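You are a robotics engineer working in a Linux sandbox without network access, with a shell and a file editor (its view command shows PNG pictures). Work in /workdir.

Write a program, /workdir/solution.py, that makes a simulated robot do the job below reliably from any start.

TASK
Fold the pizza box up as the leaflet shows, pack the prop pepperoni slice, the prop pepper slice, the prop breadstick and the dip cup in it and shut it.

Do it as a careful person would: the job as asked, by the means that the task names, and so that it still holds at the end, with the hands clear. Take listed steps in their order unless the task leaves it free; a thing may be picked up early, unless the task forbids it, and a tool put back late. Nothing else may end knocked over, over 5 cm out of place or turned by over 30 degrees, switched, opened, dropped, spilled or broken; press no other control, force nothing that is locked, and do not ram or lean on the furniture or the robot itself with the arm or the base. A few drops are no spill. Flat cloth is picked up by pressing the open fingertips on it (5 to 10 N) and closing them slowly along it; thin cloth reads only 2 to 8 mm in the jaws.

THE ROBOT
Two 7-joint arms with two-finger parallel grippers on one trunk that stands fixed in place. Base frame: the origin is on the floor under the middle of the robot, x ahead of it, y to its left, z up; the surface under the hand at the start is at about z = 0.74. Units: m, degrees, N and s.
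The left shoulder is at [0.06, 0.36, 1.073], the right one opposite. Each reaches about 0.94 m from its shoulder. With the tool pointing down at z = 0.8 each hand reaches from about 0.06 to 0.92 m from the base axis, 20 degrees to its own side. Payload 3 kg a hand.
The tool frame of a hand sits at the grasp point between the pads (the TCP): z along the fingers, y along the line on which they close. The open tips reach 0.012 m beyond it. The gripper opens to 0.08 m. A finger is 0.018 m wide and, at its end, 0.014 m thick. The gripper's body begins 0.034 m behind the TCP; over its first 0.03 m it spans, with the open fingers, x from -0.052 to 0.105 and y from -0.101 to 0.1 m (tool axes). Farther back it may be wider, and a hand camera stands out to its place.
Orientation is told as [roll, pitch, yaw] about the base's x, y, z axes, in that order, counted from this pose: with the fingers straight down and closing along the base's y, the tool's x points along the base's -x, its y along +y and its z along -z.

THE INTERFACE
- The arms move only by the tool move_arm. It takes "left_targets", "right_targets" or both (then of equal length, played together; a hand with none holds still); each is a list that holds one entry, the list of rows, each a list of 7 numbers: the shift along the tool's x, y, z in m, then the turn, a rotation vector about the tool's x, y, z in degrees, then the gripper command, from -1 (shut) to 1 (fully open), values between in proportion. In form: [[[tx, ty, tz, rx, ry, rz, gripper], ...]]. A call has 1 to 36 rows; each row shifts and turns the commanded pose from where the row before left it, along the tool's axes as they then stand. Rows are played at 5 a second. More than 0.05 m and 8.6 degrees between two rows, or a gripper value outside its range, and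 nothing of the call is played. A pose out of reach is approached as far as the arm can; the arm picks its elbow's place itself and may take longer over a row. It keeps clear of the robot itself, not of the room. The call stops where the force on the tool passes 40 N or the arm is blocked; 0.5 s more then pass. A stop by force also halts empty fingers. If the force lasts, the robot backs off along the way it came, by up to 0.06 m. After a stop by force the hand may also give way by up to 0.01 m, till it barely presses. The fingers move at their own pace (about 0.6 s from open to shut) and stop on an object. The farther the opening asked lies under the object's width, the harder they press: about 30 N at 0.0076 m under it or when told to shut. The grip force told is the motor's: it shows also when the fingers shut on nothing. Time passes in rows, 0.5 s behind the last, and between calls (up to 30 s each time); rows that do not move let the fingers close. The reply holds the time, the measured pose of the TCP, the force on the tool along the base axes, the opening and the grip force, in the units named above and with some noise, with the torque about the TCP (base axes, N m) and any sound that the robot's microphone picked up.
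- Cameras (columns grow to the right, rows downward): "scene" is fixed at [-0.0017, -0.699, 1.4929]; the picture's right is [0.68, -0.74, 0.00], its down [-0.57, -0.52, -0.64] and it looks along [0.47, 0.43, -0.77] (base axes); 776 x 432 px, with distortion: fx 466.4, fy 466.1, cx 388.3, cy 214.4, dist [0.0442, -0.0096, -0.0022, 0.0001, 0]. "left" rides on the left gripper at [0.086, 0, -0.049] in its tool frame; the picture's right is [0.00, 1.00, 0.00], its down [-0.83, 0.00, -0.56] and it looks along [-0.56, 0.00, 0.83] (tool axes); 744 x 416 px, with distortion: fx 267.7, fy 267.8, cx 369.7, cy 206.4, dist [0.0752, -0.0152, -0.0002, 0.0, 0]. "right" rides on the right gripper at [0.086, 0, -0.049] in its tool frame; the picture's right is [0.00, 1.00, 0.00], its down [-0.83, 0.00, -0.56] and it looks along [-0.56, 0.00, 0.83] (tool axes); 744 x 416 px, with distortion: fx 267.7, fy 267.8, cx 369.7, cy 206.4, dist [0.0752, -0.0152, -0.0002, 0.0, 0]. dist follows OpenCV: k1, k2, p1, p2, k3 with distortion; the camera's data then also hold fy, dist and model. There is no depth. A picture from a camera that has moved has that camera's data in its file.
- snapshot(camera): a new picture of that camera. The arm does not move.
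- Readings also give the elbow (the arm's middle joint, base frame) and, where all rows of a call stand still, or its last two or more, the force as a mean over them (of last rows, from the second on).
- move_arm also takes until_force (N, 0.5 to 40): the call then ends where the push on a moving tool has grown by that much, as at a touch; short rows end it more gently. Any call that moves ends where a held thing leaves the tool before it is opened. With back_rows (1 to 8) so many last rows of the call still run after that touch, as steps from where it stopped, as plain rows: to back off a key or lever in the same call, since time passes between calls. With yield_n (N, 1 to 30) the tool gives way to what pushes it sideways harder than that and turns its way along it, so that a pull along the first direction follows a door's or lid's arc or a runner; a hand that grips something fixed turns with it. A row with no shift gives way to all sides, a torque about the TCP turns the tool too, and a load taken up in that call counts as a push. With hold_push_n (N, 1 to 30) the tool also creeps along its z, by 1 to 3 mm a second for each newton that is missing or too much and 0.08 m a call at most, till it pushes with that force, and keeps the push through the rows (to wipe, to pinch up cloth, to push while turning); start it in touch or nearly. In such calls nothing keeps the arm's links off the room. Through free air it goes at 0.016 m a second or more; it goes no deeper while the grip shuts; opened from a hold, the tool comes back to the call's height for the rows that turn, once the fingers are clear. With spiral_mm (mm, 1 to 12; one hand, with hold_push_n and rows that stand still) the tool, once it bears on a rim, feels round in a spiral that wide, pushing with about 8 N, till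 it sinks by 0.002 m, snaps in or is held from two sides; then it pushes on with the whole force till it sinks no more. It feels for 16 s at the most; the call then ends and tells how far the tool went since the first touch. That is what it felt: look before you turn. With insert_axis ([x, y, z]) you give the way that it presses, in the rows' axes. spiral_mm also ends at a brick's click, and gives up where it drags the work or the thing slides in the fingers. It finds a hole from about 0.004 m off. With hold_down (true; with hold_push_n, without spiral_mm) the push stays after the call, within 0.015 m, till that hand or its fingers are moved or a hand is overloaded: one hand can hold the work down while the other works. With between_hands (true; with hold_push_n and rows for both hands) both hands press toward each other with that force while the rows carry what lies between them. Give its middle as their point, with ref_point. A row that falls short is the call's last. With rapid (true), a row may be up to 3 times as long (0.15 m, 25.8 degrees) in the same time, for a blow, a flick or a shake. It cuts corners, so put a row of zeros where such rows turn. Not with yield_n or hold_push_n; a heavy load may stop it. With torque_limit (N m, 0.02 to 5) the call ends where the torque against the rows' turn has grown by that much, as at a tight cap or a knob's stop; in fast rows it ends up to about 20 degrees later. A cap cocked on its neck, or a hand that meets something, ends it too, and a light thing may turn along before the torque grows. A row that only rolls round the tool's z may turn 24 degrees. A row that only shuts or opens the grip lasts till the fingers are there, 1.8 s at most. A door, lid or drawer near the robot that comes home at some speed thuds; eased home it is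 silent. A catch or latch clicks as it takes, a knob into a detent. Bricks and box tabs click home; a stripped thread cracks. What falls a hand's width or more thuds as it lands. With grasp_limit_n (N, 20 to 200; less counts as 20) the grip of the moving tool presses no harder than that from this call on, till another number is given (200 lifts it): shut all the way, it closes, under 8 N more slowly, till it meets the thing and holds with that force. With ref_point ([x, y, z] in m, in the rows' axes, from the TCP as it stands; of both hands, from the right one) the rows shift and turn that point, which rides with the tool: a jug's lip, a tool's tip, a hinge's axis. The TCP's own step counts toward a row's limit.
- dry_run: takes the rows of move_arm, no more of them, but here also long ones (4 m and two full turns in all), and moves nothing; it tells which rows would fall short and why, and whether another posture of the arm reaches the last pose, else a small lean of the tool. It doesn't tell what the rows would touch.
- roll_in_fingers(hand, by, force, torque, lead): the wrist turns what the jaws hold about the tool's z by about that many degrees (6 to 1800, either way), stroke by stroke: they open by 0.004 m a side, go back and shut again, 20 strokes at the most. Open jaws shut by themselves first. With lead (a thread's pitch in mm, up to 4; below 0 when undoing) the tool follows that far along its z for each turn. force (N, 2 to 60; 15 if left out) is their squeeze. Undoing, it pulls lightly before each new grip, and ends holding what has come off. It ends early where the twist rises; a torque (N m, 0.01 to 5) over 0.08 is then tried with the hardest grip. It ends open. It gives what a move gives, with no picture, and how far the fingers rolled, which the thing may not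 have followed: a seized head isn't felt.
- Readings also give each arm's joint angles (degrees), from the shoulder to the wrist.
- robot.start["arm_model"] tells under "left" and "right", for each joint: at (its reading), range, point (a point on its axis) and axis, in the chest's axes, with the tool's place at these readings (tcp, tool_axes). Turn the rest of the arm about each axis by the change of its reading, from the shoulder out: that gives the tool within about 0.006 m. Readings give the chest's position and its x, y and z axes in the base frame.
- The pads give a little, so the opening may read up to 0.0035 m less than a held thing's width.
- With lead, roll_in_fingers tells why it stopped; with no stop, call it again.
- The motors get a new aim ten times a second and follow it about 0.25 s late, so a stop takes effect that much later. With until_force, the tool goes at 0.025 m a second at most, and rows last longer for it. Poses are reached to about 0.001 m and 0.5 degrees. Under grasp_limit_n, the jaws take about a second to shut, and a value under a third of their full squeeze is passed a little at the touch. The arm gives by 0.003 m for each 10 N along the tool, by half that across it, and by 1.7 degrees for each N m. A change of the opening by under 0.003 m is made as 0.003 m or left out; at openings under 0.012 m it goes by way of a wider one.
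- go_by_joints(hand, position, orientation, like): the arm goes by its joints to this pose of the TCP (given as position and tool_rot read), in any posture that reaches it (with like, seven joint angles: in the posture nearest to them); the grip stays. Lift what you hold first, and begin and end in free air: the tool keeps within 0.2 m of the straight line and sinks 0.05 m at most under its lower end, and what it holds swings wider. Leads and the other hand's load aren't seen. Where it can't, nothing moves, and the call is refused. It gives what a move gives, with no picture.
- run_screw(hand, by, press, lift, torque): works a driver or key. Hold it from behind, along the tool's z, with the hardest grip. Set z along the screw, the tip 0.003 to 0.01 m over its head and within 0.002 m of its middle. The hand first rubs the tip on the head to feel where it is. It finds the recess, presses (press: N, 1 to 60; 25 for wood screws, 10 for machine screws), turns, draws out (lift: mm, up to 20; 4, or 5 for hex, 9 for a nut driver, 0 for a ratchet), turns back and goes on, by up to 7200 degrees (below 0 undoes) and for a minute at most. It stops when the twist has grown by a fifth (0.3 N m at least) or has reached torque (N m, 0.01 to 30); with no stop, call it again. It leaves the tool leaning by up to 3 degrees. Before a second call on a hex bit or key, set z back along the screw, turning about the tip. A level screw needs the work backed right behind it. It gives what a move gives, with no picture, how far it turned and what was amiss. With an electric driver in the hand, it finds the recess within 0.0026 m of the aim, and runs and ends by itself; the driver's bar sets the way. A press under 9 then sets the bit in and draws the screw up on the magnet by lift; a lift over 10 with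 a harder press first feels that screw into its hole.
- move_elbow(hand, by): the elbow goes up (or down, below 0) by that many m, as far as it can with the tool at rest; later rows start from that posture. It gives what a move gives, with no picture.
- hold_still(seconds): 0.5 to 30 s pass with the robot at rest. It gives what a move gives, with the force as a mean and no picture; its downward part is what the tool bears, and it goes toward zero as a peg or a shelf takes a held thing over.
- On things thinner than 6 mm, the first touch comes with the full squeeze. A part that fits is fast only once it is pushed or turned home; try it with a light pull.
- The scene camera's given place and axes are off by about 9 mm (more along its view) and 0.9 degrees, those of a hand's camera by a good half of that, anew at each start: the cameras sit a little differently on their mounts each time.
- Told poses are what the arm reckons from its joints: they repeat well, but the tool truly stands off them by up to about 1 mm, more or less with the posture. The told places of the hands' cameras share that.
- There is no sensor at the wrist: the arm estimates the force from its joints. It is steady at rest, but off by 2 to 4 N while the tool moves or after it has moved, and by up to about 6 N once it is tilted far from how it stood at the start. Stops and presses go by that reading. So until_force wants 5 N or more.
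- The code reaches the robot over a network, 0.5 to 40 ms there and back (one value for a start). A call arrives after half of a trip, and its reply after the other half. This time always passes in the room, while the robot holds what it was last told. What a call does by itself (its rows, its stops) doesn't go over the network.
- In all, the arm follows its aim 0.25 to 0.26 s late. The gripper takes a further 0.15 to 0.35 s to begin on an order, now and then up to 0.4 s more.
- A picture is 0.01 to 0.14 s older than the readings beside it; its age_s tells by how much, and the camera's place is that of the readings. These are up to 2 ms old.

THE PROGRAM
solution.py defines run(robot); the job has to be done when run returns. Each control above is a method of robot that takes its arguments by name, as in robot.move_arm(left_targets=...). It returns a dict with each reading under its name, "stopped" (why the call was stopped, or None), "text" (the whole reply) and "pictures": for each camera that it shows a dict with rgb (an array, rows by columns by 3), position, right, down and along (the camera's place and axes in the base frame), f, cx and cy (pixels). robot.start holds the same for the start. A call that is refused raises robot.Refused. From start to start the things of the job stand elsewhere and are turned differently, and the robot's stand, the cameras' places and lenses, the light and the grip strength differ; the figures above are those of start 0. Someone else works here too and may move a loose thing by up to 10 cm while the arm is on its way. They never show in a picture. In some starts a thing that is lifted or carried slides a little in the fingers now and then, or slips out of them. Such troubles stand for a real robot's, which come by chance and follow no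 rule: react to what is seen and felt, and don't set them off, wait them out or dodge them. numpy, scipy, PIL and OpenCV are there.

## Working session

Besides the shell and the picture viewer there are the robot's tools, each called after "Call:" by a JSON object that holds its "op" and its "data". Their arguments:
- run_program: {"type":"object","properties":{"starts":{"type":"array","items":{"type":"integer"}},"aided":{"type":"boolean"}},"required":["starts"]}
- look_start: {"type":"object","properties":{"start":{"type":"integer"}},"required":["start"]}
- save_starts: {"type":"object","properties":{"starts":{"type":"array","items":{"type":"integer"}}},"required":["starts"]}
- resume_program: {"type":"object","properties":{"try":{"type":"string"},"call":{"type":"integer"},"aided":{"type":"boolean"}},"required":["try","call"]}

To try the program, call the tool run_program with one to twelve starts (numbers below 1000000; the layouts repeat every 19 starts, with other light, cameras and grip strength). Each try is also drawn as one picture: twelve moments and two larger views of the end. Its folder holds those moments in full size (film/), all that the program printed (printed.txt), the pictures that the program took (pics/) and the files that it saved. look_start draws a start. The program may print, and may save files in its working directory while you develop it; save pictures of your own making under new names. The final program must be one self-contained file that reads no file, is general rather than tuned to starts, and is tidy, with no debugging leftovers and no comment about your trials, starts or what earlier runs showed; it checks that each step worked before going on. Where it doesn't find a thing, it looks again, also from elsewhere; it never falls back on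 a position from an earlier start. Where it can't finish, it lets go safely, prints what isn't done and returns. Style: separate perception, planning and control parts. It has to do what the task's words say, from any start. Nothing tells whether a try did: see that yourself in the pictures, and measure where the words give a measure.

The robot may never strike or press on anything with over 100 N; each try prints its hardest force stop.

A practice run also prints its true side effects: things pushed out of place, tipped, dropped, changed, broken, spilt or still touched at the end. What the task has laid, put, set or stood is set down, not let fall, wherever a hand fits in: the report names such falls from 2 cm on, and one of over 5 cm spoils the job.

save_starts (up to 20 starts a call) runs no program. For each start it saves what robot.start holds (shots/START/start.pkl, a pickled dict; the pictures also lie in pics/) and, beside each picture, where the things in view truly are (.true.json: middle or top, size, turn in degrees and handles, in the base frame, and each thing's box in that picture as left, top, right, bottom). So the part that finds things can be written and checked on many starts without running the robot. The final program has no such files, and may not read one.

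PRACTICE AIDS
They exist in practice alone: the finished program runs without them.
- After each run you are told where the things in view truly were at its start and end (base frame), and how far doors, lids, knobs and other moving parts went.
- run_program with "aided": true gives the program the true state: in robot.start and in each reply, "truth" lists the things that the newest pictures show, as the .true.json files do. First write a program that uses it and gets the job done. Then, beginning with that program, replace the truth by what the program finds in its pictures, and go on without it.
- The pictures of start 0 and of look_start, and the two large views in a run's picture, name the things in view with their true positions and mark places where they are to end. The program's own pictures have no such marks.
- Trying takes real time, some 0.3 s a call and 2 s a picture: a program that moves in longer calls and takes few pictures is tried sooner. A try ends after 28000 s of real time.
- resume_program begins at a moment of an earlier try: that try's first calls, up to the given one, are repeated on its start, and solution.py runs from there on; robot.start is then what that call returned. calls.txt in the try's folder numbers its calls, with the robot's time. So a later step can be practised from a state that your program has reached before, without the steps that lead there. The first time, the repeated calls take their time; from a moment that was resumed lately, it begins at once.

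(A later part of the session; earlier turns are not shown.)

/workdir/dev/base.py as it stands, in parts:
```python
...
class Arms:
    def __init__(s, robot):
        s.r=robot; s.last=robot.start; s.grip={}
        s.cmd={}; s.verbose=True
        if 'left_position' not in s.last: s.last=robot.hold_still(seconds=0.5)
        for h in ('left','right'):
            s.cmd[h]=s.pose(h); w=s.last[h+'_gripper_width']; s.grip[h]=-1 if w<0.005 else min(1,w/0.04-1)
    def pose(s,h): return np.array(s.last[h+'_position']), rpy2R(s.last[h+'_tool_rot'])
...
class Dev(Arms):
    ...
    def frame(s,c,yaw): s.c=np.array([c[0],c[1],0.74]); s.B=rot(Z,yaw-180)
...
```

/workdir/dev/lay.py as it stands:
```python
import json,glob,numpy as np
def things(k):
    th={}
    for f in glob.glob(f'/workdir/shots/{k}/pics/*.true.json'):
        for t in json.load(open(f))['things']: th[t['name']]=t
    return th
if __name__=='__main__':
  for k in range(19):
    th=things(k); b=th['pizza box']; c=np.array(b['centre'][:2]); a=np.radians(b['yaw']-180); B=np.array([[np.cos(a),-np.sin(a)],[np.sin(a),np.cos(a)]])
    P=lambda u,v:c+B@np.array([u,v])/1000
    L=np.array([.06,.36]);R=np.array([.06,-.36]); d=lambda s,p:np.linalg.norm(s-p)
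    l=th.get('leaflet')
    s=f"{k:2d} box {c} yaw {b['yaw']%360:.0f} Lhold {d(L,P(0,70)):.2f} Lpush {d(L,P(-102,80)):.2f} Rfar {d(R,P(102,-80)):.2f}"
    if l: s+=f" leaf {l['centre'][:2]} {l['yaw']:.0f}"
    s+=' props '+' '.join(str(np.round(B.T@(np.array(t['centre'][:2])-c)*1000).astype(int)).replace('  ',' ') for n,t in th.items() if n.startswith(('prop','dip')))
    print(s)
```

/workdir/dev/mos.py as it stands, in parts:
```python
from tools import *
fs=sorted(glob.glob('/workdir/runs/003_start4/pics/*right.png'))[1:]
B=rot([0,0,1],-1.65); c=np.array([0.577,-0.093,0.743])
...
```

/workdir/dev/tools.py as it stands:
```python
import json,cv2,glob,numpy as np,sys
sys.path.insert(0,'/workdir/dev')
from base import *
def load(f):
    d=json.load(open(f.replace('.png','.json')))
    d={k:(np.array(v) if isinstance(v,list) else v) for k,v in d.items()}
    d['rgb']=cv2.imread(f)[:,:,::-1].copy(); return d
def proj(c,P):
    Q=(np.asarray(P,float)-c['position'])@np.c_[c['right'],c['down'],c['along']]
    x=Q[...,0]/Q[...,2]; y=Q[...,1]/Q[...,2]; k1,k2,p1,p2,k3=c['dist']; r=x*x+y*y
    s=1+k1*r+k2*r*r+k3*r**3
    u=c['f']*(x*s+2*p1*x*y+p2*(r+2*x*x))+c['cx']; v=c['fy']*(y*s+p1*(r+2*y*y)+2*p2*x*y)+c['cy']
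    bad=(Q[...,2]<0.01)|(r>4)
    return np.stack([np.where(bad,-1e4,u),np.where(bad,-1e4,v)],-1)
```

View /workdir/v/a.png

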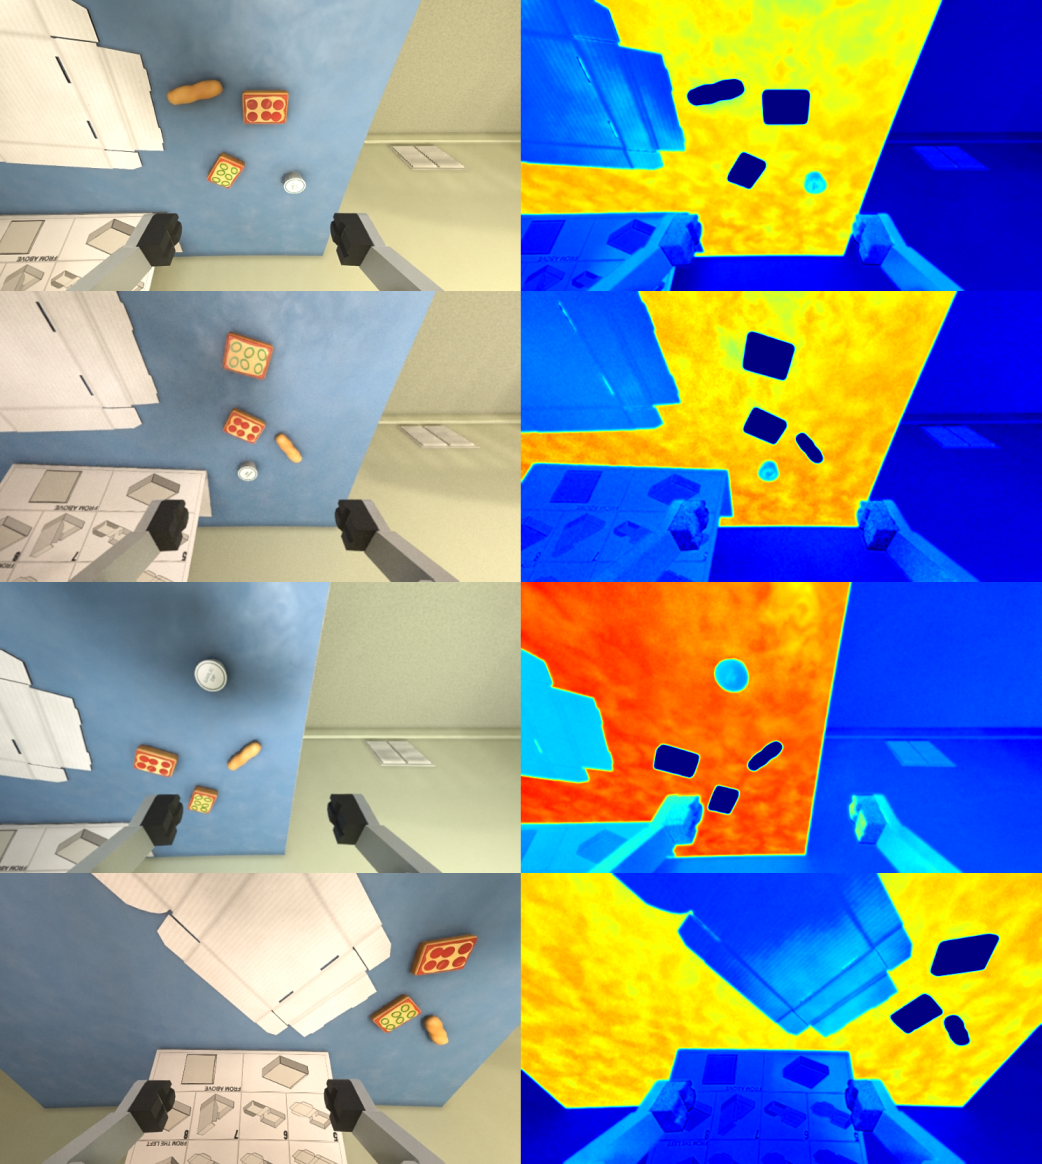

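```bash
mkdir -p /workdir/src; cd /workdir; cat > src/a_model.py <<'E'
"""Fold a flat pizza box as its leaflet shows, pack four props in it and shut it.

Lengths are in mm, angles in degrees and forces in N. The table frame is the robot's base
frame lifted to the table top. The box frame sits under the middle of the box's bottom:
v points from the lid to the front wall, u away from the robot once the box is at its
working place, z up.

Parts: geometry and models, perception, planning, control, the job.
"""
from collections import namedtuple

import cv2
import numpy as np
from scipy.optimize import least_squares
from scipy.spatial.transform import Rotation


class Setback(Exception):
    """A step did not go as planned; it may be tried again after a new look."""


class Unfinished(Exception):
    """The job cannot be taken any further."""


# ======================================================================================
# Geometry and models
# ======================================================================================

X, Y, Z = np.eye(3)
TABLE_ORIGIN = np.array([0.0, 0.0, 740.0])
HANDS = ('left', 'right')


def sind(angle):
    return np.sin(np.radians(angle))


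def cosd(angle):
    return np.cos(np.radians(angle))


def wrap(angle, period=360):
    return (angle + period / 2) % period - period / 2


def unit(vector):
    vector = np.asarray(vector, float)
    return vector / np.linalg.norm(vector, axis=-1, keepdims=True)


def turn(axis, angle):
    """Matrix of a turn about an axis."""
    return cv2.Rodrigues(unit(axis) * np.radians(angle))[0]


def heading(angle):
    return np.array([cosd(angle), sind(angle), 0.0])


def raised(points, z):
    """Points of the plane, put at the height z."""
    points = np.asarray(points, float)
    return np.concatenate([points, np.full(points.shape[:-1] + (1,), z)], -1)


CARD = 2.8              # thickness; the creases turn about its middle
SIDE_U = 91.5           # crease of a side wall
END_V = 96.5            # creases of the front wall and the back wall
EAR_V = 93.2            # crease of an ear
WALL = 51.2             # height of a wall
ROLL = 6.7              # strip on top of the doubled front wall
WING_U, WING = 86.9, 42.0
FLAP_V, FLAP = -331.0, 43.0

Panel = namedtuple('Panel', 'parent crease outward outline')


def make_panels():
    """The panels of the blank, parents first, with their convex outlines as they lie flat."""
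    def mirrored(half):
        return half + [(-u, v) for u, v in half[::-1]]

    panels = {}

    def add(name, parent, crease, outward, outline):
        outline = np.array(outline, float)
        if cv2.contourArea(np.float32(outline), oriented=True) < 0:
            outline = outline[::-1]
        panels[name] = Panel(parent, raised(crease, CARD / 2), outward, outline)

    add('bottom', None, (0, 0), None, mirrored([(SIDE_U, -END_V), (SIDE_U, END_V)]))
    add('front wall', 'bottom', (0, END_V), Y, mirrored([(88, END_V), (88, 147.7)]))
    add('wall top', 'front wall', (0, 147.7), Y, mirrored([(86, 147.7), (86, 154.4)]))
    add('inner wall', 'wall top', (0, 154.4), Y, mirrored([(85, 154.4), (85, 201.5)]))
    add('back wall', 'bottom', (0, -END_V), -Y, mirrored([(88, -147.5), (88, -END_V)]))
    add('lid', 'back wall', (0, -147.5), -Y, mirrored([(WING_U, FLAP_V), (WING_U, -147.5)]))
    add('flap', 'lid', (0, FLAP_V), -Y, mirrored([(71, FLAP_V - FLAP), (82, FLAP_V)]))
    for side, s in (('near', -1), ('far', 1)):
        edge = SIDE_U + WALL
        add(f'{side} wall', 'bottom', (s * SIDE_U, 0), s * X,
            [(s * u, v) for u, v in ((SIDE_U, -EAR_V), (edge, -EAR_V), (edge, EAR_V), (SIDE_U, EAR_V))])
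        for end, e in (('back', -1), ('front', 1)):
            add(f'{side} {end} ear', f'{side} wall', (0, e * EAR_V), e * Y,
                [(s * u, e * v) for u, v in ((93.5, EAR_V), (141, EAR_V), (141, 132), (131, 152), (93.5, 152))])
        add(f'{side} wing', 'lid', (s * WING_U, 0), s * X,
            [(s * u, v) for u, v in ((WING_U, -325), (WING_U + WING, -308), (WING_U + WING, -200),
                                     (122, -180), (108, -165), (WING_U, -154))])
    return panels


PANELS = make_panels()
CREASES = [name for name in PANELS if PANELS[name].parent]


def hangs_on(name, ancestor):
    return name is not None and (name == ancestor or hangs_on(PANELS[name].parent, ancestor))


class Box:
    """Where the box lies, and how far each crease is folded (0 is flat)."""

    def __init__(self, x, y, yaw, angles=None):
        self.pose = np.array([x, y, yaw], float)
        self.origin = np.array([x, y, 0.0])
        self.axes = turn(Z, yaw)
        self.angles = dict(angles or dict.fromkeys(CREASES, 0.0))

    def moved_to(self, pose):
        return Box(*pose, self.angles)

    def folded(self, angles):
        return Box(*self.pose, {**self.angles, **angles})

    def to_table(self, points):
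        return np.asarray(points, float) @ self.axes.T + self.origin

    def from_table(self, points):
        return (np.asarray(points, float) - self.origin) @ self.axes

    def frames(self):
        """For each panel, the turn and shift that take its flat shape to where it is now."""
        frames = {'bottom': (self.axes, self.origin)}
        for name in CREASES:
            panel = PANELS[name]
            axes, origin = frames[panel.parent]
            fold = turn(np.cross(panel.outward, Z), self.angles[name])
            frames[name] = (axes @ fold, origin + axes @ (panel.crease - fold @ panel.crease))
        return frames

    def corners(self):
        """The corners of each panel in the table frame."""
        return [raised(PANELS[name].outline, CARD / 2) @ axes.T + origin
                for name, (axes, origin) in self.frames().items()]


def rounded_slab(width, length, layers):
    """Hull points of a solid made of rounded rectangles: (height, inset, corner radius) each."""
    points = []
    for z, inset, radius in layers:
        for angle in np.arange(7.5, 360, 15):
            way = heading(angle)
            half = np.array([width / 2, length / 2, 0]) - (inset + radius) * (X + Y)
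            points.append(np.sign(way) * half + radius * way + z * Z)
    return np.array(points)


Kind = namedtuple('Kind', 'count width length height coloured hull')
KINDS = {
    'slice': Kind(2, 55, 74, 22, True, rounded_slab(55, 74, [(0, 0, 4), (20, 0, 4)])),
    'breadstick': Kind(1, 26, 90, 22, True, rounded_slab(26, 90, [(2, 5, 8), (10, 0, 13), (19, 5, 8)])),
    'dip cup': Kind(1, 46, 46, 26, False, rounded_slab(46, 46, [(0, 5, 18), (26, 0, 23)])),
}

# pose: x, y and the heading of the prop's short side; misfit: how far its outline is off (mm)
Prop = namedtuple('Prop', 'kind pose misfit')
E
cat > src/b_perception.py <<'E'


# ======================================================================================
# Perception
# ======================================================================================

TABLE_TINT = -0.15      # log(blue / red), counted from the table's, above which a pixel is table
FOOD_TINT = -0.62       # ... below which it is one of the coloured props
MOUNT_SPREAD = np.array([3.5, 3.5, 3.5, 0.4, 0.4, 0.4])


class View:
    """A picture of a hand camera. mount is that camera's error of place and axes, shared by its views."""

    def __init__(self, hand, picture, mount, fingers):
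        self.hand, self.mount = hand, mount
        self.told_position = np.asarray(picture['position']) * 1000 - TABLE_ORIGIN
        told = np.column_stack([picture['right'], picture['down'], picture['along']])
        self.told_axes = Rotation.from_matrix(told).as_matrix()
        self.focal = np.array([picture['f'], picture.get('fy', picture['f'])])
        self.centre = np.array([picture['cx'], picture['cy']])
        self.distortion = picture.get('dist', np.zeros(5))
        rgb = np.float32(picture['rgb'])
        self.red = rgb[..., 0].copy()
        self.usable = np.ones(self.red.shape, np.float32)
        for finger in fingers:
            outline = cv2.convexHull(np.int32(self.project(finger)))
            cv2.fillConvexPoly(self.usable, outline, 0)
        soft = cv2.blur(rgb, (3, 3)) + 4
        tint = np.log(soft[..., 2] / soft[..., 0])
        seen = tint[self.usable > 0]
        self.tint = tint - np.median(seen[seen > np.percentile(seen, 98) - 0.12])

    @property
    def position(self):
        return self.told_position + self.told_axes @ self.mount[:3]

    @property
    def axes(self):
        return self.told_axes @ cv2.Rodrigues(np.radians(self.mount[3:]))[0]

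    def project(self, points):
        """Pixels of points of the table frame; far outside the picture for points behind the lens."""
        local = (points - self.position) @ self.axes
        depth = np.maximum(local[..., 2], 1e-3)
        x, y = local[..., 0] / depth, local[..., 1] / depth
        r = np.minimum(x * x + y * y, 3.5)
        k1, k2, p1, p2, k3 = self.distortion
        scale = 1 + r * (k1 + r * (k2 + r * k3))
        x, y = np.clip(x, -9, 9), np.clip(y, -9, 9)
        bent = np.stack([x * scale + 2 * p1 * x * y + p2 * (r + 2 * x * x),
                         y * scale + p1 * (r + 2 * y * y) + 2 * p2 * x * y], -1)
        return bent * self.focal + self.centre

    def sample(self, image, pixels):
        pixels = np.float32(pixels)
        flat = pixels.reshape(-1, pixels.shape[-2], 2)
        return cv2.remap(image, flat, None, cv2.INTER_LINEAR).reshape(pixels.shape[:-1])

    def from_above(self, grid):
        """The tint, and where it is seen, over a grid on the table."""
        pixels = self.project(raised(grid.points, 0))
        return self.sample(self.tint, pixels), self.sample(self.usable, pixels) > 0.99

    def on_table(self, points):
        """Where points seem to lie on the table, seen from this camera."""
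        eye = self.position
        return eye[:2] + (points[:, :2] - eye[:2]) * (eye[2] / np.maximum(eye[2] - points[:, 2:], 30))


class Grid:
    """A square raster on the table: columns along x, rows along y."""

    def __init__(self, middle, reach, step):
        self.step = step
        ticks = step * np.arange(-int(reach / step), int(reach / step) + 1)
        self.points = np.stack(np.meshgrid(ticks + middle[0], ticks + middle[1]), -1)
        self.shape = self.points.shape[:2]

    def cells(self, points):
        return (np.asarray(points)[..., :2] - self.points[0, 0]) / self.step

    def places(self, cells):
        return cells * self.step + self.points[0, 0]

    def paint(self, shapes):
        """Mask of the convex hulls of these sets of points."""
        mask = np.zeros(self.shape, np.uint8)
        for shape in shapes:
            cv2.fillConvexPoly(mask, cv2.convexHull(np.int32(self.cells(shape) * 16)), 1, shift=4)
        return mask

    def grown(self, mask, by):
        size = 2 * int(round(by / self.step)) + 1
        return cv2.dilate(np.uint8(mask), cv2.getStructuringElement(cv2.MORPH_ELLIPSE, (size, size)))

    def distance(self, mask):
        """Distance of each cell from the mask."""
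        return cv2.distanceTransform(np.uint8(mask == 0), cv2.DIST_L2, 5) * self.step

    def look_up(self, image, points):
        column, row = np.moveaxis(np.int32(np.round(self.cells(points))), -1, 0)
        return image[np.clip(row, 0, self.shape[0] - 1), np.clip(column, 0, self.shape[1] - 1)]


# --- The box: its outline is searched from above, then its edges are fitted ---------------

class EdgeModel:
    """Points along the edges of the panels, and the planes that bound each panel."""

    def __init__(self, spacing=9.0):
        points, tangents, owners = [], [], []
        self.planes = np.zeros((len(PANELS), 8, 4))
        self.planes[..., 3] = 1
        self.white = np.ones((len(PANELS), 8), bool)
        for i, (name, panel) in enumerate(PANELS.items()):
            self.planes[i, :2] = [(0, 0, 1, CARD), (0, 0, -1, 0)]
            joined = [panel] * bool(panel.parent) + [p for p in PANELS.values() if p.parent == name]
            for k, (a, b) in enumerate(zip(panel.outline, np.roll(panel.outline, -1, 0))):
                tangent = raised(unit(b - a), 0)
                normal = np.cross(tangent, Z)
                self.planes[i, 2 + k] = (*normal, normal[:2] @ a)
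                self.white[i, 2 + k] = any(np.abs((np.array([a, b]) - p.crease[:2]) @ p.outward[:2]).max() < 0.1
                                           for p in joined)
                count = int(np.linalg.norm(b - a) / spacing)
                for share in (np.arange(count) + 0.5) / max(count, 1):
                    for z in (0, CARD):
                        points.append(raised(a + share * (b - a), z))
                        tangents.append(tangent)
                        owners.append(i)
        self.points, self.tangents, self.owners = np.array(points), np.array(tangents), np.array(owners)
        self.carried = {crease: np.array([hangs_on(name, crease) for name in PANELS]) for crease in CREASES}

    def cast(self, axes, origins, eye, targets):
        """What the rays from the eye to the targets meet first: is it the box, is it white, how far."""
        normals = np.einsum('pij,pkj->pki', axes, self.planes[..., :3])
        room = self.planes[..., 3] - np.einsum('pki,pi->pk', normals, eye - origins)
        closing = (np.float32(targets - eye) @ np.float32(normals.reshape(-1, 3).T)).reshape(-1, *room.shape)
        reach = np.float32(room) / np.where(closing == 0, np.float32(1e-9), closing)
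        entries = np.where(closing < 0, reach, np.float32(0))
        entry, leaving = entries.max(2), np.where(closing >= 0, reach, np.float32(9)).min(2)
        entry = np.where((entry < leaving) & (entry > 0), entry, np.inf)
        rays, first = np.arange(len(targets)), entry.argmin(1)
        hit = np.isfinite(entry[rays, first])
        return hit, hit & self.white[first, entries[rays, first].argmax(1)], entry[rays, first]

    def visible(self, view, box, only=None):
        """The edge points that a view should show as white card next to a cut edge or the table."""
        axes, origins = map(np.array, zip(*box.frames().values()))
        chosen = np.ones(len(self.owners), bool) if only is None else self.carried[only][self.owners]
        owners = self.owners[chosen]
        points = np.einsum('nij,nj->ni', axes[owners], self.points[chosen]) + origins[owners]
        tangents = np.einsum('nij,nj->ni', axes[owners], self.tangents[chosen])
        keep = view.sample(view.usable, view.project(points)[:, None] + SURROUND).min(1) > 0.99
        owners, points, tangents = owners[keep], points[keep], tangents[keep]
        if not len(points):
            return None
        eye = view.position
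        across = unit(np.cross(points - eye, tangents))
        pixel = ((points - eye) @ view.axes[:, 2] / view.focal[0])[:, None] * across
        offsets = np.array([-2.0, -0.1, 0.1, 0.8, -0.8, 2.0])[:, None, None]
        hit, white, depth = (a.reshape(len(offsets), -1) for a in
                             self.cast(axes, origins, eye, (points + offsets * pixel).reshape(-1, 3)))
        forward = white[0] & white[1] & ~white[2] & ~white[3]
        backward = white[5] & white[2] & ~white[1] & ~white[4]
        keep = (forward | backward) & (np.minimum(depth[1], depth[2]) > 0.985)
        if not keep.any():
            return None
        outward = np.where(forward[:, None], across, -across)[keep]
        points, pixels = points[keep], view.project(points[keep])
        along = unit(view.project(points + tangents[keep]) - pixels)
        normals = along[:, ::-1] * [1, -1]
        normals *= np.sign(np.sum(normals * (view.project(points + outward) - pixels), 1))[:, None]
        return Edges(owners[keep], points, pixels, normals, ~np.where(forward, hit[5], hit[0])[keep])


Edges = namedtuple('Edges', 'owners points pixels normals on_table')
SURROUND = np.array([(-4, -4), (-4, 4), (4, -4), (4, 4)])
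EDGES = EdgeModel()


def measure_edges(view, edges, reach):
    """For each edge point: how many pixels out a step from bright to dark lies, and whether there is one."""
    steps = np.arange(-reach - 3, reach + 3.1, 0.5)
    lines = edges.pixels[:, None] + steps[:, None] * edges.normals[:, None]
    aside = edges.normals[:, None, ::-1] * [1, -1]
    red = np.mean([view.sample(view.red, lines + k * aside) for k in (-2, -1, 0, 1, 2)], 0)
    table = view.sample(view.tint, lines) > TABLE_TINT
    drop = red[:, 4:-8] - red[:, 8:-4]
    contrast = drop / (red[:, 4:-8] + 10)
    good = (contrast > 0.1) & ~table[:, :-12]
    good[:, 1:-1] &= (drop[:, 1:-1] >= drop[:, :-2]) & (drop[:, 1:-1] >= drop[:, 2:])
    good[:, [0, -1]] = False
    if reach > 4:
        good &= table[:, 12:] | ~edges.on_table[:, None]
    offsets = steps[6:-6]
    merit = good * np.minimum(contrast, 0.3) * np.exp(-0.5 * (offsets / reach) ** 2)
    rows, best = np.arange(len(merit)), np.clip(merit.argmax(1), 1, len(offsets) - 2)
    before, peak, after = (drop[rows, best + k] for k in (-1, 0, 1))
    fine = 0.25 * (after - before) / np.maximum(2 * peak - before - after, 1e-3)
    return offsets[best] + np.clip(fine, -0.5, 0.5), merit.max(1) > 0


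def edge_slopes(view, box, edges, creases):
    """How the edge points move across the picture with the box's pose, its creases and the camera's mount."""
    pull = np.stack([np.sum((view.project(edges.points + 0.1 * axis) - edges.pixels) * edges.normals, 1) / 0.1
                     for axis in (X, Y, Z)], 1)
    frames = box.frames()
    columns = [pull[:, 0], pull[:, 1], np.radians(np.cross(edges.points - box.origin, pull)[:, 2])]
    for name in creases:
        axes, origin = frames[name]
        lever = edges.points - (axes @ PANELS[name].crease + origin)
        torque = np.cross(lever, pull) @ (axes @ np.cross(PANELS[name].outward, Z))
        columns.append(np.radians(torque) * EDGES.carried[name][edges.owners])
    mount = np.zeros((len(pull), len(HANDS), 6))
    mount[:, HANDS.index(view.hand)] = -np.hstack([
        pull @ view.axes, np.radians(np.cross(edges.points - view.position, pull)) @ view.axes])
    return np.hstack([np.stack(columns, 1), mount.reshape(len(pull), -1)])


def fit_box(views, box, creases=(), reaches=(8, 5, 3, 2, 2), mounts=None):
    """Fit the box's pose and these creases to the pictures; given the mounts, correct those as well.

    Returns the box and the share of its expected edge points that were found.
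    """
    first, share = box, 0.0
    for reach in reaches:
        slopes, offsets, expected = [], [], 0
        for view in views:
            edges = EDGES.visible(view, box)
            if edges:
                offset, found = measure_edges(view, edges, reach)
                slopes.append(edge_slopes(view, box, edges, creases)[found])
                offsets.append(offset[found])
                expected += len(found)
        if sum(map(len, offsets)) < 20:
            return first, 0.0
        slopes, offsets = np.vstack(slopes), np.concatenate(offsets)
        drift = [*(box.pose - first.pose), *(box.angles[c] - first.angles[c] for c in creases)]
        spread = [30, 30, 10] + [4] * len(creases)
        if mounts is None:
            slopes = slopes[:, :len(drift)]
        else:
            drift, spread = drift + [*mounts.ravel()], spread + [*MOUNT_SPREAD] * len(HANDS)
        stiffness = 1 / np.square(spread)
        step = np.zeros(len(drift))
        for scale in (reach, reach / 2, reach / 4, reach / 4):
            weights = 1 / (1 + ((offsets - slopes @ step) / scale) ** 2)
            step = np.linalg.solve(slopes.T * weights @ slopes + np.diag(stiffness),
                                   slopes.T @ (weights * offsets) - stiffness * drift)
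        share = np.sum(np.abs(offsets - slopes @ step) < 1.3) / expected
        box = box.moved_to(box.pose + step[:3]).folded(
            {c: box.angles[c] + d for c, d in zip(creases, step[3:])})
        if mounts is not None:
            mounts += step[-mounts.size:].reshape(mounts.shape)
    return box, share


def agreement(views, box, only=None):
    """How well the pictures bear out the edges of the box, or of the panels beyond one crease."""
    total = 0.0
    for view in views:
        edges = EDGES.visible(view, box, only)
        if edges:
            offset, found = measure_edges(view, edges, 2.5)
            total += np.sum(found * np.exp(-0.5 * (offset / 1.5) ** 2) - 0.3)
    return total


def covers_table(views, box, only):
    """How much of the panels beyond a crease would stand where the pictures show bare table."""
    points = np.vstack([0.75 * corners + 0.25 * corners.mean(0)
                        for name, corners in zip(PANELS, box.corners()) if hangs_on(name, only)])
    return sum(np.sum((view.sample(view.tint, pixels) > TABLE_TINT) & (view.sample(view.usable, pixels) > 0.99))
               for view in views for pixels in [view.project(points)])


def search_creases(views, box, crease, guesses):
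    """The box with the guess (angles by crease, all beyond this one) that suits the pictures best."""
    boxes = [box.folded(guess) for guess in guesses]
    return max(boxes, key=lambda b: agreement(views, b, crease) - 2 * covers_table(views, b, crease))


def search_box(views, box, reach, turns, step=6.0):
    """The place near the box's where its outline best matches what is not table."""
    size = step * int(470 / step)
    area, patch = Grid(box.origin, reach + size, step), Grid(box.origin, size, step)
    seen = [np.float32(np.where(tint > TABLE_TINT, -1, 1) * usable)
            for tint, usable in (view.from_above(area) for view in views)]
    best = (-np.inf, box.pose)
    for angle in turns:
        corners = box.moved_to(box.pose + [0, 0, angle]).corners()
        score = 0
        for view, image in zip(views, seen):
            shape = patch.paint([view.on_table(c) for c in corners])
            core = 1 - patch.grown(1 - shape, 30)
            pattern = np.float32(2.0 * shape - patch.grown(shape, 30) - 0.7 * core)
            score = score + cv2.matchTemplate(image, pattern, cv2.TM_CCORR)
        _, top, _, cell = cv2.minMaxLoc(score)
        shift = (np.array(cell) - (len(score) - 1) / 2) * step
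        best = max(best, (top, box.pose + [*shift, angle]), key=lambda b: b[0])
    return box.moved_to(best[1])


# --- The props and the table ------------------------------------------------------------

BEARINGS = np.array([heading(a)[:2] for a in range(0, 360, 10)]).T


def prop_hull(prop, z=0.0):
    return KINDS[prop.kind].hull @ turn(Z, prop.pose[2]).T + [*prop.pose[:2], z]


def fit_prop(view, outline, kind, z):
    """Lay the outline of a kind of prop, standing at the height z, over one seen from above."""
    extent = (outline @ BEARINGS).max(0)

    def misfit(pose):
        return (view.on_table(prop_hull(Prop(kind, pose, 0), z)) @ BEARINGS).max(0) - extent

    middle, _, angle = cv2.minAreaRect(np.float32(outline))
    fits = [least_squares(misfit, [*middle, angle + extra], loss='soft_l1', diff_step=None, max_nfev=25)
            for extra in (0, 90)]
    best = min(fits, key=lambda fit: fit.cost)
    return Prop(kind, best.x, np.sqrt(np.mean(best.fun ** 2)))


def find_props(view, grid, box, within=None, z=0.0):
    """The props that a view shows whole on a grid, inside the mask within."""
    tint, usable = view.from_above(grid)
    if within is not None:
        usable &= within > 0
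    food = usable & (tint < FOOD_TINT)
    card = grid.grown(grid.paint([view.on_table(c) for c in box.corners()]), 6) > 0
    pale = usable & (tint < TABLE_TINT) & ~card & (grid.grown(food, 5) == 0)
    props = []
    for coloured, mask in ((True, food), (False, pale)):
        mask = cv2.morphologyEx(np.uint8(mask), cv2.MORPH_OPEN, np.ones((5, 5), np.uint8))
        for contour in cv2.findContours(mask, cv2.RETR_EXTERNAL, cv2.CHAIN_APPROX_NONE)[0]:
            if not 1100 < cv2.contourArea(contour) * grid.step ** 2 < 12000:
                continue
            outline = grid.places(contour[:, 0])
            blob = grid.paint([outline])
            ring = grid.grown(blob, 8) > grid.grown(blob, 4)
            if not usable[ring].all() or np.mean(((tint > TABLE_TINT) | card)[ring]) < 0.6:
                continue
            prop = min((fit_prop(view, outline, name, z) for name, kind in KINDS.items()
                        if kind.coloured == coloured), key=lambda p: p.misfit)
            if prop.misfit < 3.5:
                props.append(prop)
    return props


def merge_props(sightings):
    """One prop for each place, from (view, prop) pairs; the steepest view of it counts."""
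    props = []
    for _, prop in sorted(sightings, key=lambda s: np.linalg.norm(s[0].position[:2] - s[1].pose[:2])
                          + 100 * s[1].misfit):
        if all(np.linalg.norm(prop.pose[:2] - other.pose[:2]) > 30 for other in props):
            props.append(prop)
    return props


class Table:
    """The table top as a map: how far each place is from its edge and from things that stay on it."""

    def __init__(self, views, box):
        self.grid = grid = Grid((550, -100), 800, 4.0)
        above = [view.from_above(grid) for view in views]
        bare = np.uint8(np.any([usable & (tint > TABLE_TINT) for tint, usable in above], 0))
        bare = cv2.morphologyEx(bare, cv2.MORPH_OPEN, np.ones((3, 3), np.uint8))
        blank = grid.grown(grid.paint(box.corners()), 12)
        contours = cv2.findContours(bare | blank, cv2.RETR_EXTERNAL, cv2.CHAIN_APPROX_SIMPLE)[0]
        self.outline = grid.places(cv2.convexHull(max(contours, key=cv2.contourArea))[:, 0])
        top = grid.paint([self.outline])
        self.from_edge = grid.distance(1 - top)
        covered = np.uint8((self.from_edge > 12) & (bare == 0) & (blank == 0))
        covered = cv2.morphologyEx(covered, cv2.MORPH_OPEN, np.ones((23, 23), np.uint8))
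        self.fixed = covered & np.any([usable for _, usable in above], 0)
        self.from_fixed = grid.distance(self.fixed)
E
cat > dev/t1.py <<'E'
import sys,time,pickle
exec(open('/workdir/src/a_model.py').read()+open('/workdir/src/b_perception.py').read())
sys.path.insert(0,'/workdir/dev')
from lay import things
np.set_printoptions(precision=2,suppress=True,linewidth=200)
def fingers_of(pic,w=80):
    C=np.c_[pic['right'],pic['down'],pic['along']]; T=np.c_[[0,1,0],unit([-0.8265,0,-0.563]),unit([-0.563,0,0.8265])]
    R=C@T.T; p=np.array(pic['position'])*1000-TABLE_ORIGIN-R@[86,0,-49]
    return [np.array([(x,s*(w/2+y),z) for x in (-13,13) for y,z in ((-4,15),(18,15),(-4,-34),(30,-34))])@R.T+p for s in (-1,1)]
def draw(view,box,rgb,sc=1):
    im=cv2.resize(rgb[:,:,::-1].copy(),None,fx=sc,fy=sc,interpolation=cv2.INTER_CUBIC); e=EDGES.visible(view,box)
    if e:
        o,f=measure_edges(view,e,2)
        for p,k in zip(e.pixels,f): cv2.circle(im,tuple(np.int32(((p+.5)*sc-.5)*16)),16,(0,160,0) if k else (0,0,255),-1,shift=4)
    return im
if __name__=='__main__':
  for k in range(19):
    s=pickle.load(open(f'/workdir/shots/{k}/start.pkl','rb')); th=things(k); b=th['pizza box']; t=time.time()
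    M=np.zeros((2,6)); V=[View(h,s['pictures'][h],M[i],fingers_of(s['pictures'][h])) for i,h in enumerate(HANDS)]
    box=search_box(V,Box(550,-150,0),350,range(-180,180,6)); b0=box.pose; t1=time.time()
    box,q=fit_box(V,box,reaches=(16,10,6,4,3,2),mounts=M); t2=time.time()
    tr=np.array([b['centre'][0]*1000,b['centre'][1]*1000,wrap(b['yaw']-180)])
    T=Table(V,box); g=Grid((550,150),450,1.5); within=T.grid.look_up(T.from_edge,g.points)>4
    P=merge_props([(v,p) for v in V for p in find_props(v,g,box,within)])
    o=''
    for p in P:
        n,tt=min(((n,x) for n,x in th.items() if n.startswith(('prop','dip'))),key=lambda x:np.linalg.norm(np.array(x[1]['centre'][:2])*1000-p.pose[:2]))
        o+=f" {p.kind[:2]}/{n.split()[-1][:2]} {np.round(p.pose[:2]-np.array(tt['centre'][:2])*1000).astype(int)}{wrap(p.pose[2]-tt['yaw'],180) if p.kind[0]!='d' else 0:.0f} m{p.misfit:.1f}"
    print(k,b0-tr,box.pose-tr,f'{q:.2f} {t1-t:.1f} {t2-t1:.1f} {time.time()-t2:.1f}',o)
E
python dev/t1.py
```

```text
0 [442.  19.  35.] [442.75   0.5   31.21] 0.22 0.4 0.1 0.2  br/br [8 7]0 m1.0
1 [1. 2. 0.] [ 1.85  0.06 -0.02] 0.78 0.4 0.1 0.2  br/br [ 5 -3]0 m0.5 di/cu [ 3 -4]0 m0.5 sl/sl [ 1 -3]-0 m3.2
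2 [ 3. 12. -1.] [0.7  2.06 0.44] 0.76 0.4 0.2 0.2  di/cu [ 1 -1]0 m1.2 br/br [3 0]-1 m0.7
3 [-3. -3.  0.] [ 0.61 -0.66 -0.02] 0.86 0.3 0.2 0.2  di/cu [ 0 -3]0 m0.8 sl/sl [-3 -1]-1 m3.4 br/br [-1 -2]0 m1.3
4 [-9. -3.  2.] [-7.67 -3.15  0.34] 0.79 0.4 0.2 0.2  br/br [-5 -5]-0 m0.7
5 [ 0. -5.  2.] [-2.4   0.85  0.56] 0.75 0.3 0.1 0.2  di/cu [-4 -2]0 m1.4 sl/sl [-5 -4]-0 m3.0
6 [1. 2. 1.] [-1.77  2.85  0.01] 0.83 0.4 0.2 0.1  br/br [-1  0]-1 m0.7 di/cu [-2  0]0 m0.5
7 [ 3.  6. -2.] [-2.71  4.97 -0.44] 0.81 0.4 0.2 0.2  di/cu [-1  3]0 m0.8 sl/sl [-3  3]-4 m3.0
8 [-5. -7.  2.] [-4.76  0.67 -0.31] 0.80 0.4 0.2 0.2  di/cu [-3 -1]0 m0.7 br/br [-7 -1]0 m0.9
9 [-5.  5. -2.] [-8.28 -0.25 -0.12] 0.80 0.4 0.2 0.2  br/br [-6 -1]-0 m0.7 di/cu [-7 -2]0 m1.5
10 [ 4.  5. -2.] [ 6.38  1.5  -0.02] 0.77 0.4 0.1 0.2  sl/sl [3 0]1 m2.4 br/br [3 0]-0 m0.7 di/cu [4 1]0 m0.9 sl/sl [3 0]-2 m3.4
11 [-3.  4.  2.] [-5.81  4.6   0.24] 0.80 0.4 0.2 0.2  br/br [-7  3]-0 m0.4 di/cu [-4  0]0 m1.2
12 [-7.  2.  3.] [-8.5   4.6   0.38] 0.83 0.4 0.2 0.2  di/cu [-9 -1]0 m1.2 br/br [-11   0]0 m0.8
13 [0. 6. 2.] [ 5.93  2.17 -0.17] 0.85 0.4 0.1 0.2  sl/sl [0 3]1 m2.4 br/br [8 5]1 m1.0 sl/sl [4 2]-3 m2.7
14 [ 3. -8.  1.] [-1.35 -4.28  0.18] 0.80 0.3 0.1 0.1  di/cu [ 1 -6]0 m1.0 br/br [ 0 -6]-1 m0.7
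15 [-1. -3.  2.] [-6.16  0.17 -0.21] 0.81 0.3 0.1 0.2  di/cu [-2 -5]0 m1.9 br/br [-5 -2]-0 m0.7
16 [-2. -2. -1.] [ 0.05 -2.24  0.18] 0.74 0.3 0.1 0.2  br/br [-5 -4]2 m1.2 sl/sl [-3 -3]2 m3.2
17 [10. -2. -2.] [ 3.97  2.26 -0.32] 0.84 0.4 0.2 0.2  di/cu [ 5 -3]0 m0.8 br/br [ 3 -4]0 m1.0
18 [-4.  0.  2.] [-2.68 -3.69 -0.18] 0.77 0.3 0.1 0.2  br/br [-4 -5]0 m0.8 sl/sl [-2 -3]-0 m2.6 di/cu [ 0 -5]0 m2.0
```

```bash
cd /workdir; cat > dev/t2.py <<'E'
from t1 import *
import glob
from tools import load
fs=sorted(glob.glob('/workdir/runs/003_start4/pics/*right.png'))
M=np.zeros((2,6)); pics=[load(f) for f in fs]; V=[View('right',p,M[1],fingers_of(p)) for p in pics]
box,q=fit_box(V,Box(577,-93,-2),reaches=(16,10,6,4,3,2,2),mounts=M); print(box.pose,q,M[1])
print([np.round(v.position).astype(int).tolist() for v in V])
# rectified half view, mirrored halves side by side
r=0.4; us=np.arange(60,150,r); vs=np.arange(215,-385,-r); out=[]
for s in (1,-1):
    U,Vv=np.meshgrid(us*s,vs,indexing='ij'); P=box.to_table(np.stack([U,Vv,0*U+CARD],-1)); acc=np.zeros(U.shape+(3,)); ws=np.zeros(U.shape)
    for v,p in zip(V,pics):
        px=v.project(P); w=(v.sample(v.usable,px)>0.99)/np.linalg.norm(P-v.position,axis=-1)**8*1e18
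        acc+=cv2.remap(p['rgb'][:,:,::-1].copy(),np.float32(px),None,cv2.INTER_LINEAR)*w[...,None]; ws+=w
    im=np.uint8(acc/(ws[...,None]+1e-20))
    for n,p in PANELS.items():
        o=p.outline*[s,1]; cv2.polylines(im,[np.int32(np.c_[(215-o[:,1])/r,(o[:,0]-60)/r]*16)],True,(0,0,255),1,shift=4)
    out.append(im)
cv2.imwrite('/workdir/v/a.png',np.vstack(out))
# residual per edge
import collections
R=collections.defaultdict(list); names=list(PANELS)
for v in V:
    e=EDGES.visible(v,box)
    if not e: continue
    o,f=measure_edges(v,e,5); d=((e.points-v.position)@v.axes[:,2])/v.focal[0]
    J=edge_slopes(v,box,e,[]); 
    for i in np.where(f)[0]:
        q=box.from_table(e.points[i]); pl=EDGES.planes[e.owners[i],2:]; k=np.argmin(np.abs(pl[:,:3]@q-pl[:,3])+9*(np.abs(pl[:,:3]).sum(1)==0))
        g=J[i,:2]@(box.axes@pl[k,:3])[:2]
        R[(names[e.owners[i]],tuple(np.round(pl[k,[0,1,3]],1).tolist()))].append(o[i]/g)
for k in sorted(R): print(k,len(R[k]),np.percentile(R[k],[25,50,75]).round(1))
E
cd dev; python t2.py
```

```text
[ 578.5789 -100.0759   -1.7779] 0.6423576423576424 [-1.1312  9.3744 -1.4947 -0.0745  0.262   0.0313]
[[415, -140, 302], [550, -43, 302], [542, -292, 302], [512, 39, 152], [615, 35, 152], [490, -91, 152], [611, -95, 151], [485, -221, 152], [606, -225, 151], [479, -401, 152], [599, -405, 151]]
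('back wall', (1.0, 0.0, 88.0)) 5 [2.4 2.4 2.5]
('far back ear', (-1.0, 0.0, -93.5)) 5 [-0.9 -0.8 -0. ]
('far back ear', (0.0, -1.0, 152.0)) 18 [0.4 1.  1.2]
('far back ear', (0.9, -0.4, 185.1)) 8 [-0.7 -0.2  0. ]
('far back ear', (1.0, 0.0, 141.0)) 15 [-1.1 -0.8 -0.5]
('far front ear', (0.0, 1.0, 152.0)) 18 [-0.4 -0.   0.2]
('far front ear', (0.9, 0.4, 185.1)) 8 [-1.2 -1.  -0.7]
('far front ear', (1.0, 0.0, 141.0)) 16 [-1.7 -0.8 -0.5]
('far wall', (1.0, 0.0, 142.7)) 65 [-1.4 -1.  -0.8]
('far wing', (0.4, -0.9, 333.9)) 18 [-1.5 -0.2  0.3]
('far wing', (0.5, 0.9, -96.4)) 8 [-0.2  0.5  0.9]
('far wing', (0.7, 0.7, -33.6)) 7 [-2.3 -1.8 -1.4]
('far wing', (0.9, 0.3, 56.6)) 5 [-2.4 -1.5 -1. ]
('far wing', (1.0, 0.0, 128.9)) 43 [0.2 0.4 0.7]
('flap', (-1.0, -0.2, 161.5)) 15 [-0.3 -0.   0.3]
('flap', (0.0, -1.0, 374.0)) 47 [-0.1 -0.   0.1]
('flap', (1.0, -0.2, 161.5)) 10 [-0.4 -0.3 -0. ]
('front wall', (1.0, 0.0, 88.0)) 5 [3.  3.2 3.5]
('inner wall', (-1.0, 0.0, 85.0)) 16 [2.3 2.6 3.3]
('inner wall', (0.0, 1.0, 201.5)) 59 [0.5 0.6 1.3]
('inner wall', (1.0, 0.0, 85.0)) 21 [1.3 2.  2.6]
('lid', (-1.0, 0.0, 86.9)) 4 [0.5 1.  1.4]
('lid', (0.0, -1.0, 331.0)) 2 [-0.9 -0.4  0.2]
('lid', (1.0, 0.0, 86.9)) 5 [0.2 0.3 0.3]
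('near back ear', (-1.0, 0.0, 141.0)) 21 [-0.6 -0.4 -0.3]
('near back ear', (-0.9, -0.4, 185.1)) 12 [-0.4 -0.1  0.4]
('near back ear', (0.0, -1.0, 152.0)) 23 [0.1 1.2 1.4]
('near back ear', (1.0, 0.0, -93.5)) 10 [-1.6 -1.6 -1.3]
('near front ear', (-1.0, 0.0, 141.0)) 20 [-0.2 -0.1 -0. ]
('near front ear', (-0.9, 0.4, 185.1)) 10 [-0.5 -0.2 -0.1]
('near front ear', (0.0, 1.0, 152.0)) 20 [-0.5 -0.3 -0.1]
('near front ear', (1.0, 0.0, -93.5)) 1 [-1.9 -1.9 -1.9]
('near wall', (-1.0, 0.0, 142.7)) 110 [-0.2 -0.   0.1]
('near wing', (-1.0, 0.0, 128.9)) 58 [0.6 0.8 1.1]
('near wing', (-0.9, 0.3, 56.6)) 11 [-2.1 -1.6 -0.7]
('near wing', (-0.7, 0.7, -33.6)) 9 [-2.5 -1.8 -1.3]
('near wing', (-0.5, 0.9, -96.4)) 9 [-0.1  0.3  1.3]
('near wing', (-0.4, -0.9, 333.9)) 15 [0.1 0.2 1. ]
```

View /workdir/v/a.png

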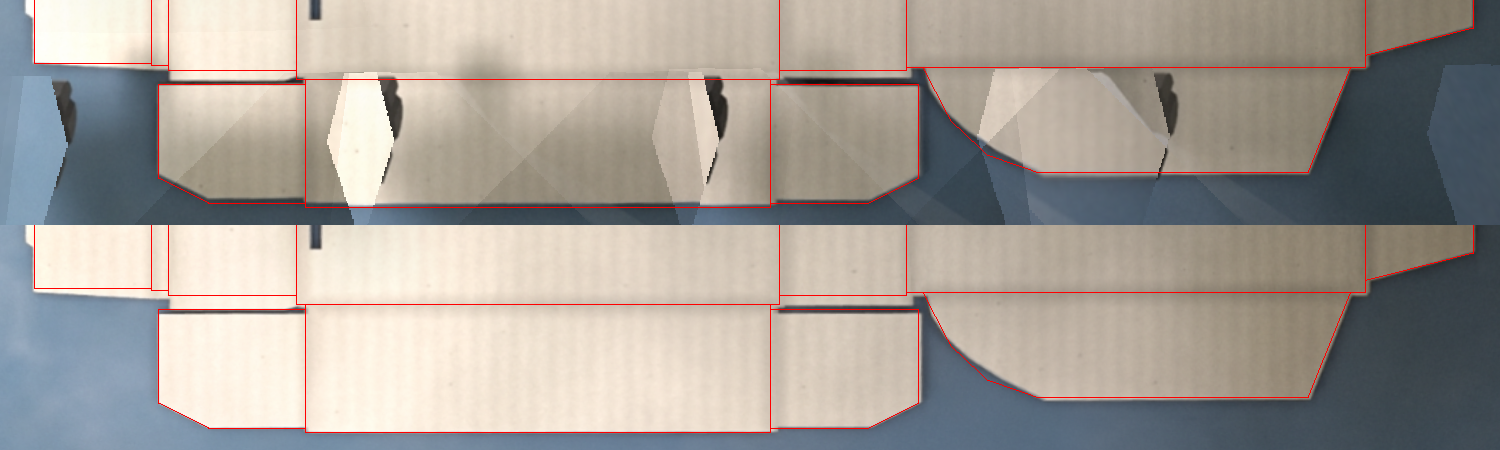

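```bash
cd /workdir; python - <<'E'
import re
s=open('src/a_model.py').read()
s=s.replace("[(88, END_V), (88, 147.7)]","[(92.5, END_V), (92.5, 147.7)]").replace("[(86, 147.7), (86, 154.4)]","[(89, 147.7), (89, 154.4)]").replace("[(85, 154.4), (85, 201.5)]","[(88.7, 154.4), (86.3, 202)]").replace("[(88, -147.5), (88, -END_V)]","[(92.5, -147.5), (92.5, -END_V)]")
s=s.replace("((93.5, EAR_V), (141, EAR_V), (141, 132), (131, 152), (93.5, 152))","((95, EAR_V), (140.5, EAR_V), (140.5, 132), (130.5, 152.3), (95, 152.3))")
s=s.replace("""((WING_U, -325), (WING_U + WING, -308), (WING_U + WING, -200),
                                     (122, -180), (108, -165), (WING_U, -154))""","""((WING_U, -325), (WING_U + WING, -308), (WING_U + WING, -203),
                                     (122, -184.5), (112, -170.5), (100, -160), (WING_U, -154))""").replace("86.9, 42.0","86.9, 42.4")
open('src/a_model.py','w').write(s)
s=open('src/b_perception.py').read()
s=s.replace("(len(PANELS), 8, 4)","(len(PANELS), 9, 4)").replace("(len(PANELS), 8)","(len(PANELS), 9)")
open('src/b_perception.py','w').write(s)
E
cat > dev/t3.py <<'E'
from t1 import *
import scipy.optimize as so
# slice shape + prop reach table
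crops=[]; data=[]
for k in range(19):
    s=pickle.load(open(f'/workdir/shots/{k}/start.pkl','rb')); th=things(k); o=''
    v=View('left',s['pictures']['left'],np.zeros(6),[])
    for n,t in th.items():
        if not n.startswith(('prop','dip')): continue
        c=np.array(t['centre'][:2])*1000; d=c-[60,360]; r=np.linalg.norm(d)
        if r>770: o+=f" {n.split()[-1]} {c.round()} r{r:.0f} ang {wrap(np.degrees(np.arctan2(d[1],d[0]))-t['yaw'],180):.0f} R{np.linalg.norm(c-[60,-360]):.0f}"
        if np.linalg.norm(c-v.position[:2])<130 and len(crops)<16:
            g=Grid((0,0),60,0.5); P=raised(g.points@turn(Z,t['yaw'])[:2,:2].T+c,t['foot_top_z'][1]*1000-740-2)
            im=cv2.remap(s['pictures']['left']['rgb'][:,:,::-1].copy(),np.float32(v.project(P)),None,cv2.INTER_CUBIC); crops.append(im)
    if o: print(k,o)
while len(crops)%6: crops.append(crops[0]*0)
cv2.imwrite('/workdir/v/a.png',np.vstack([np.hstack(crops[i:i+6]) for i in range(0,len(crops),6)]))
E
cd dev; python t3.py
```

```text
2  slice [863. 255.] r810 ang -9 R1011
6  slice [884.  80.] r870 ang -10 R934
8  slice [849. 175.] r810 ang 3 R953 breadstick [827.  62.] r823 ang 6 R875
9  slice [809.  56.] r808 ang -49 R857
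12  breadstick [794.  99.] r779 ang -5 R866
17  slice [873. 287.] r816 ang -72 R1039
18  slice [861. 182.] r821 ang 6 R967 breadstick [772. -83.] r839 ang -26 R764
```

View /workdir/v/a.png

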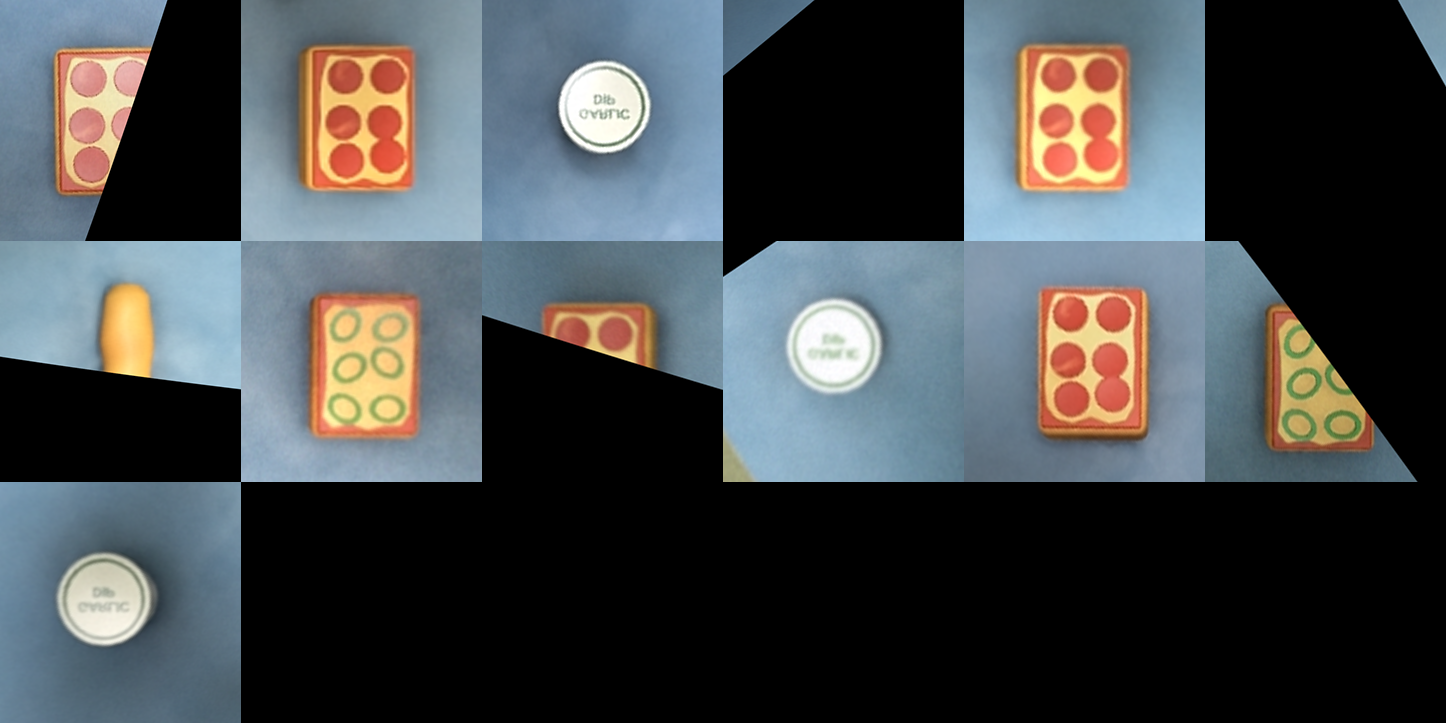

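```bash
cd /workdir; cat > dev/t4.py <<'E'
from t1 import *
outs=[]
_fp=fit_prop
def fit_prop2(view,outline,kind,z):
    p=_fp(view,outline,kind,z)
    if kind=='slice' and cv2.contourArea(np.float32(outline))>3300: outs.append((view,outline,p))
    return p
import t1; t1.fit_prop=fit_prop2
for k in range(19):
    s=pickle.load(open(f'/workdir/shots/{k}/start.pkl','rb')); th=things(k); b=th['pizza box']
    v=View('left',s['pictures']['left'],np.zeros(6),fingers_of(s['pictures']['left']))
    find_props(v,Grid((550,150),450,1.5),Box(b['centre'][0]*1000,b['centre'][1]*1000,b['yaw']-180))
for view,o,p in outs[:3]:
    r=(view.on_table(prop_hull(p))@BEARINGS).max(0)-(o@BEARINGS).max(0); print(p.pose,r.round(0).astype(int))
def res(x):
    KINDS['slice']=KINDS['slice']._replace(hull=rounded_slab(x[0],x[1],[(0,x[4],x[2]),(x[3],0,x[2])]))
    return np.concatenate([(v.on_table(prop_hull(p))@BEARINGS).max(0)-(o@BEARINGS).max(0) for v,o,_ in outs for p in [_fp(v,o,'slice',0)]])
r=least_squares(res,[55,74,4,20,0],diff_step=0.02,loss='soft_l1',max_nfev=8); print(len(outs),r.x,np.sqrt(np.mean(r.fun**2)))
E
cd dev; python t4.py
```

```text
[684.73  63.46  90.  ] [1 1 2 2 3 3 2 3 3 1 2 2 3 4 4 4 4 4 3 3 3 2 2 2 3 4 4 1 1 2 2 2 2 3 3 3]
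[565.58 165.57 180.  ] [1 2 2 2 2 2 2 2 2 0 1 1 2 2 3 4 4 4 4 4 4 4 4 3 3 2 1 1 2 2 3 3 3 2 2 1]
[708.6   86.12  60.  ] [6 5 5 5 4 4 1 2 1 2 3 4 5 5 5 4 5 6 7 7 6 5 5 4 1 1 3 4 4 4 4 4 3 2 4 5]
30 [54.13 73.53  6.72 13.61  0.2 ] 0.9969975643922991
```

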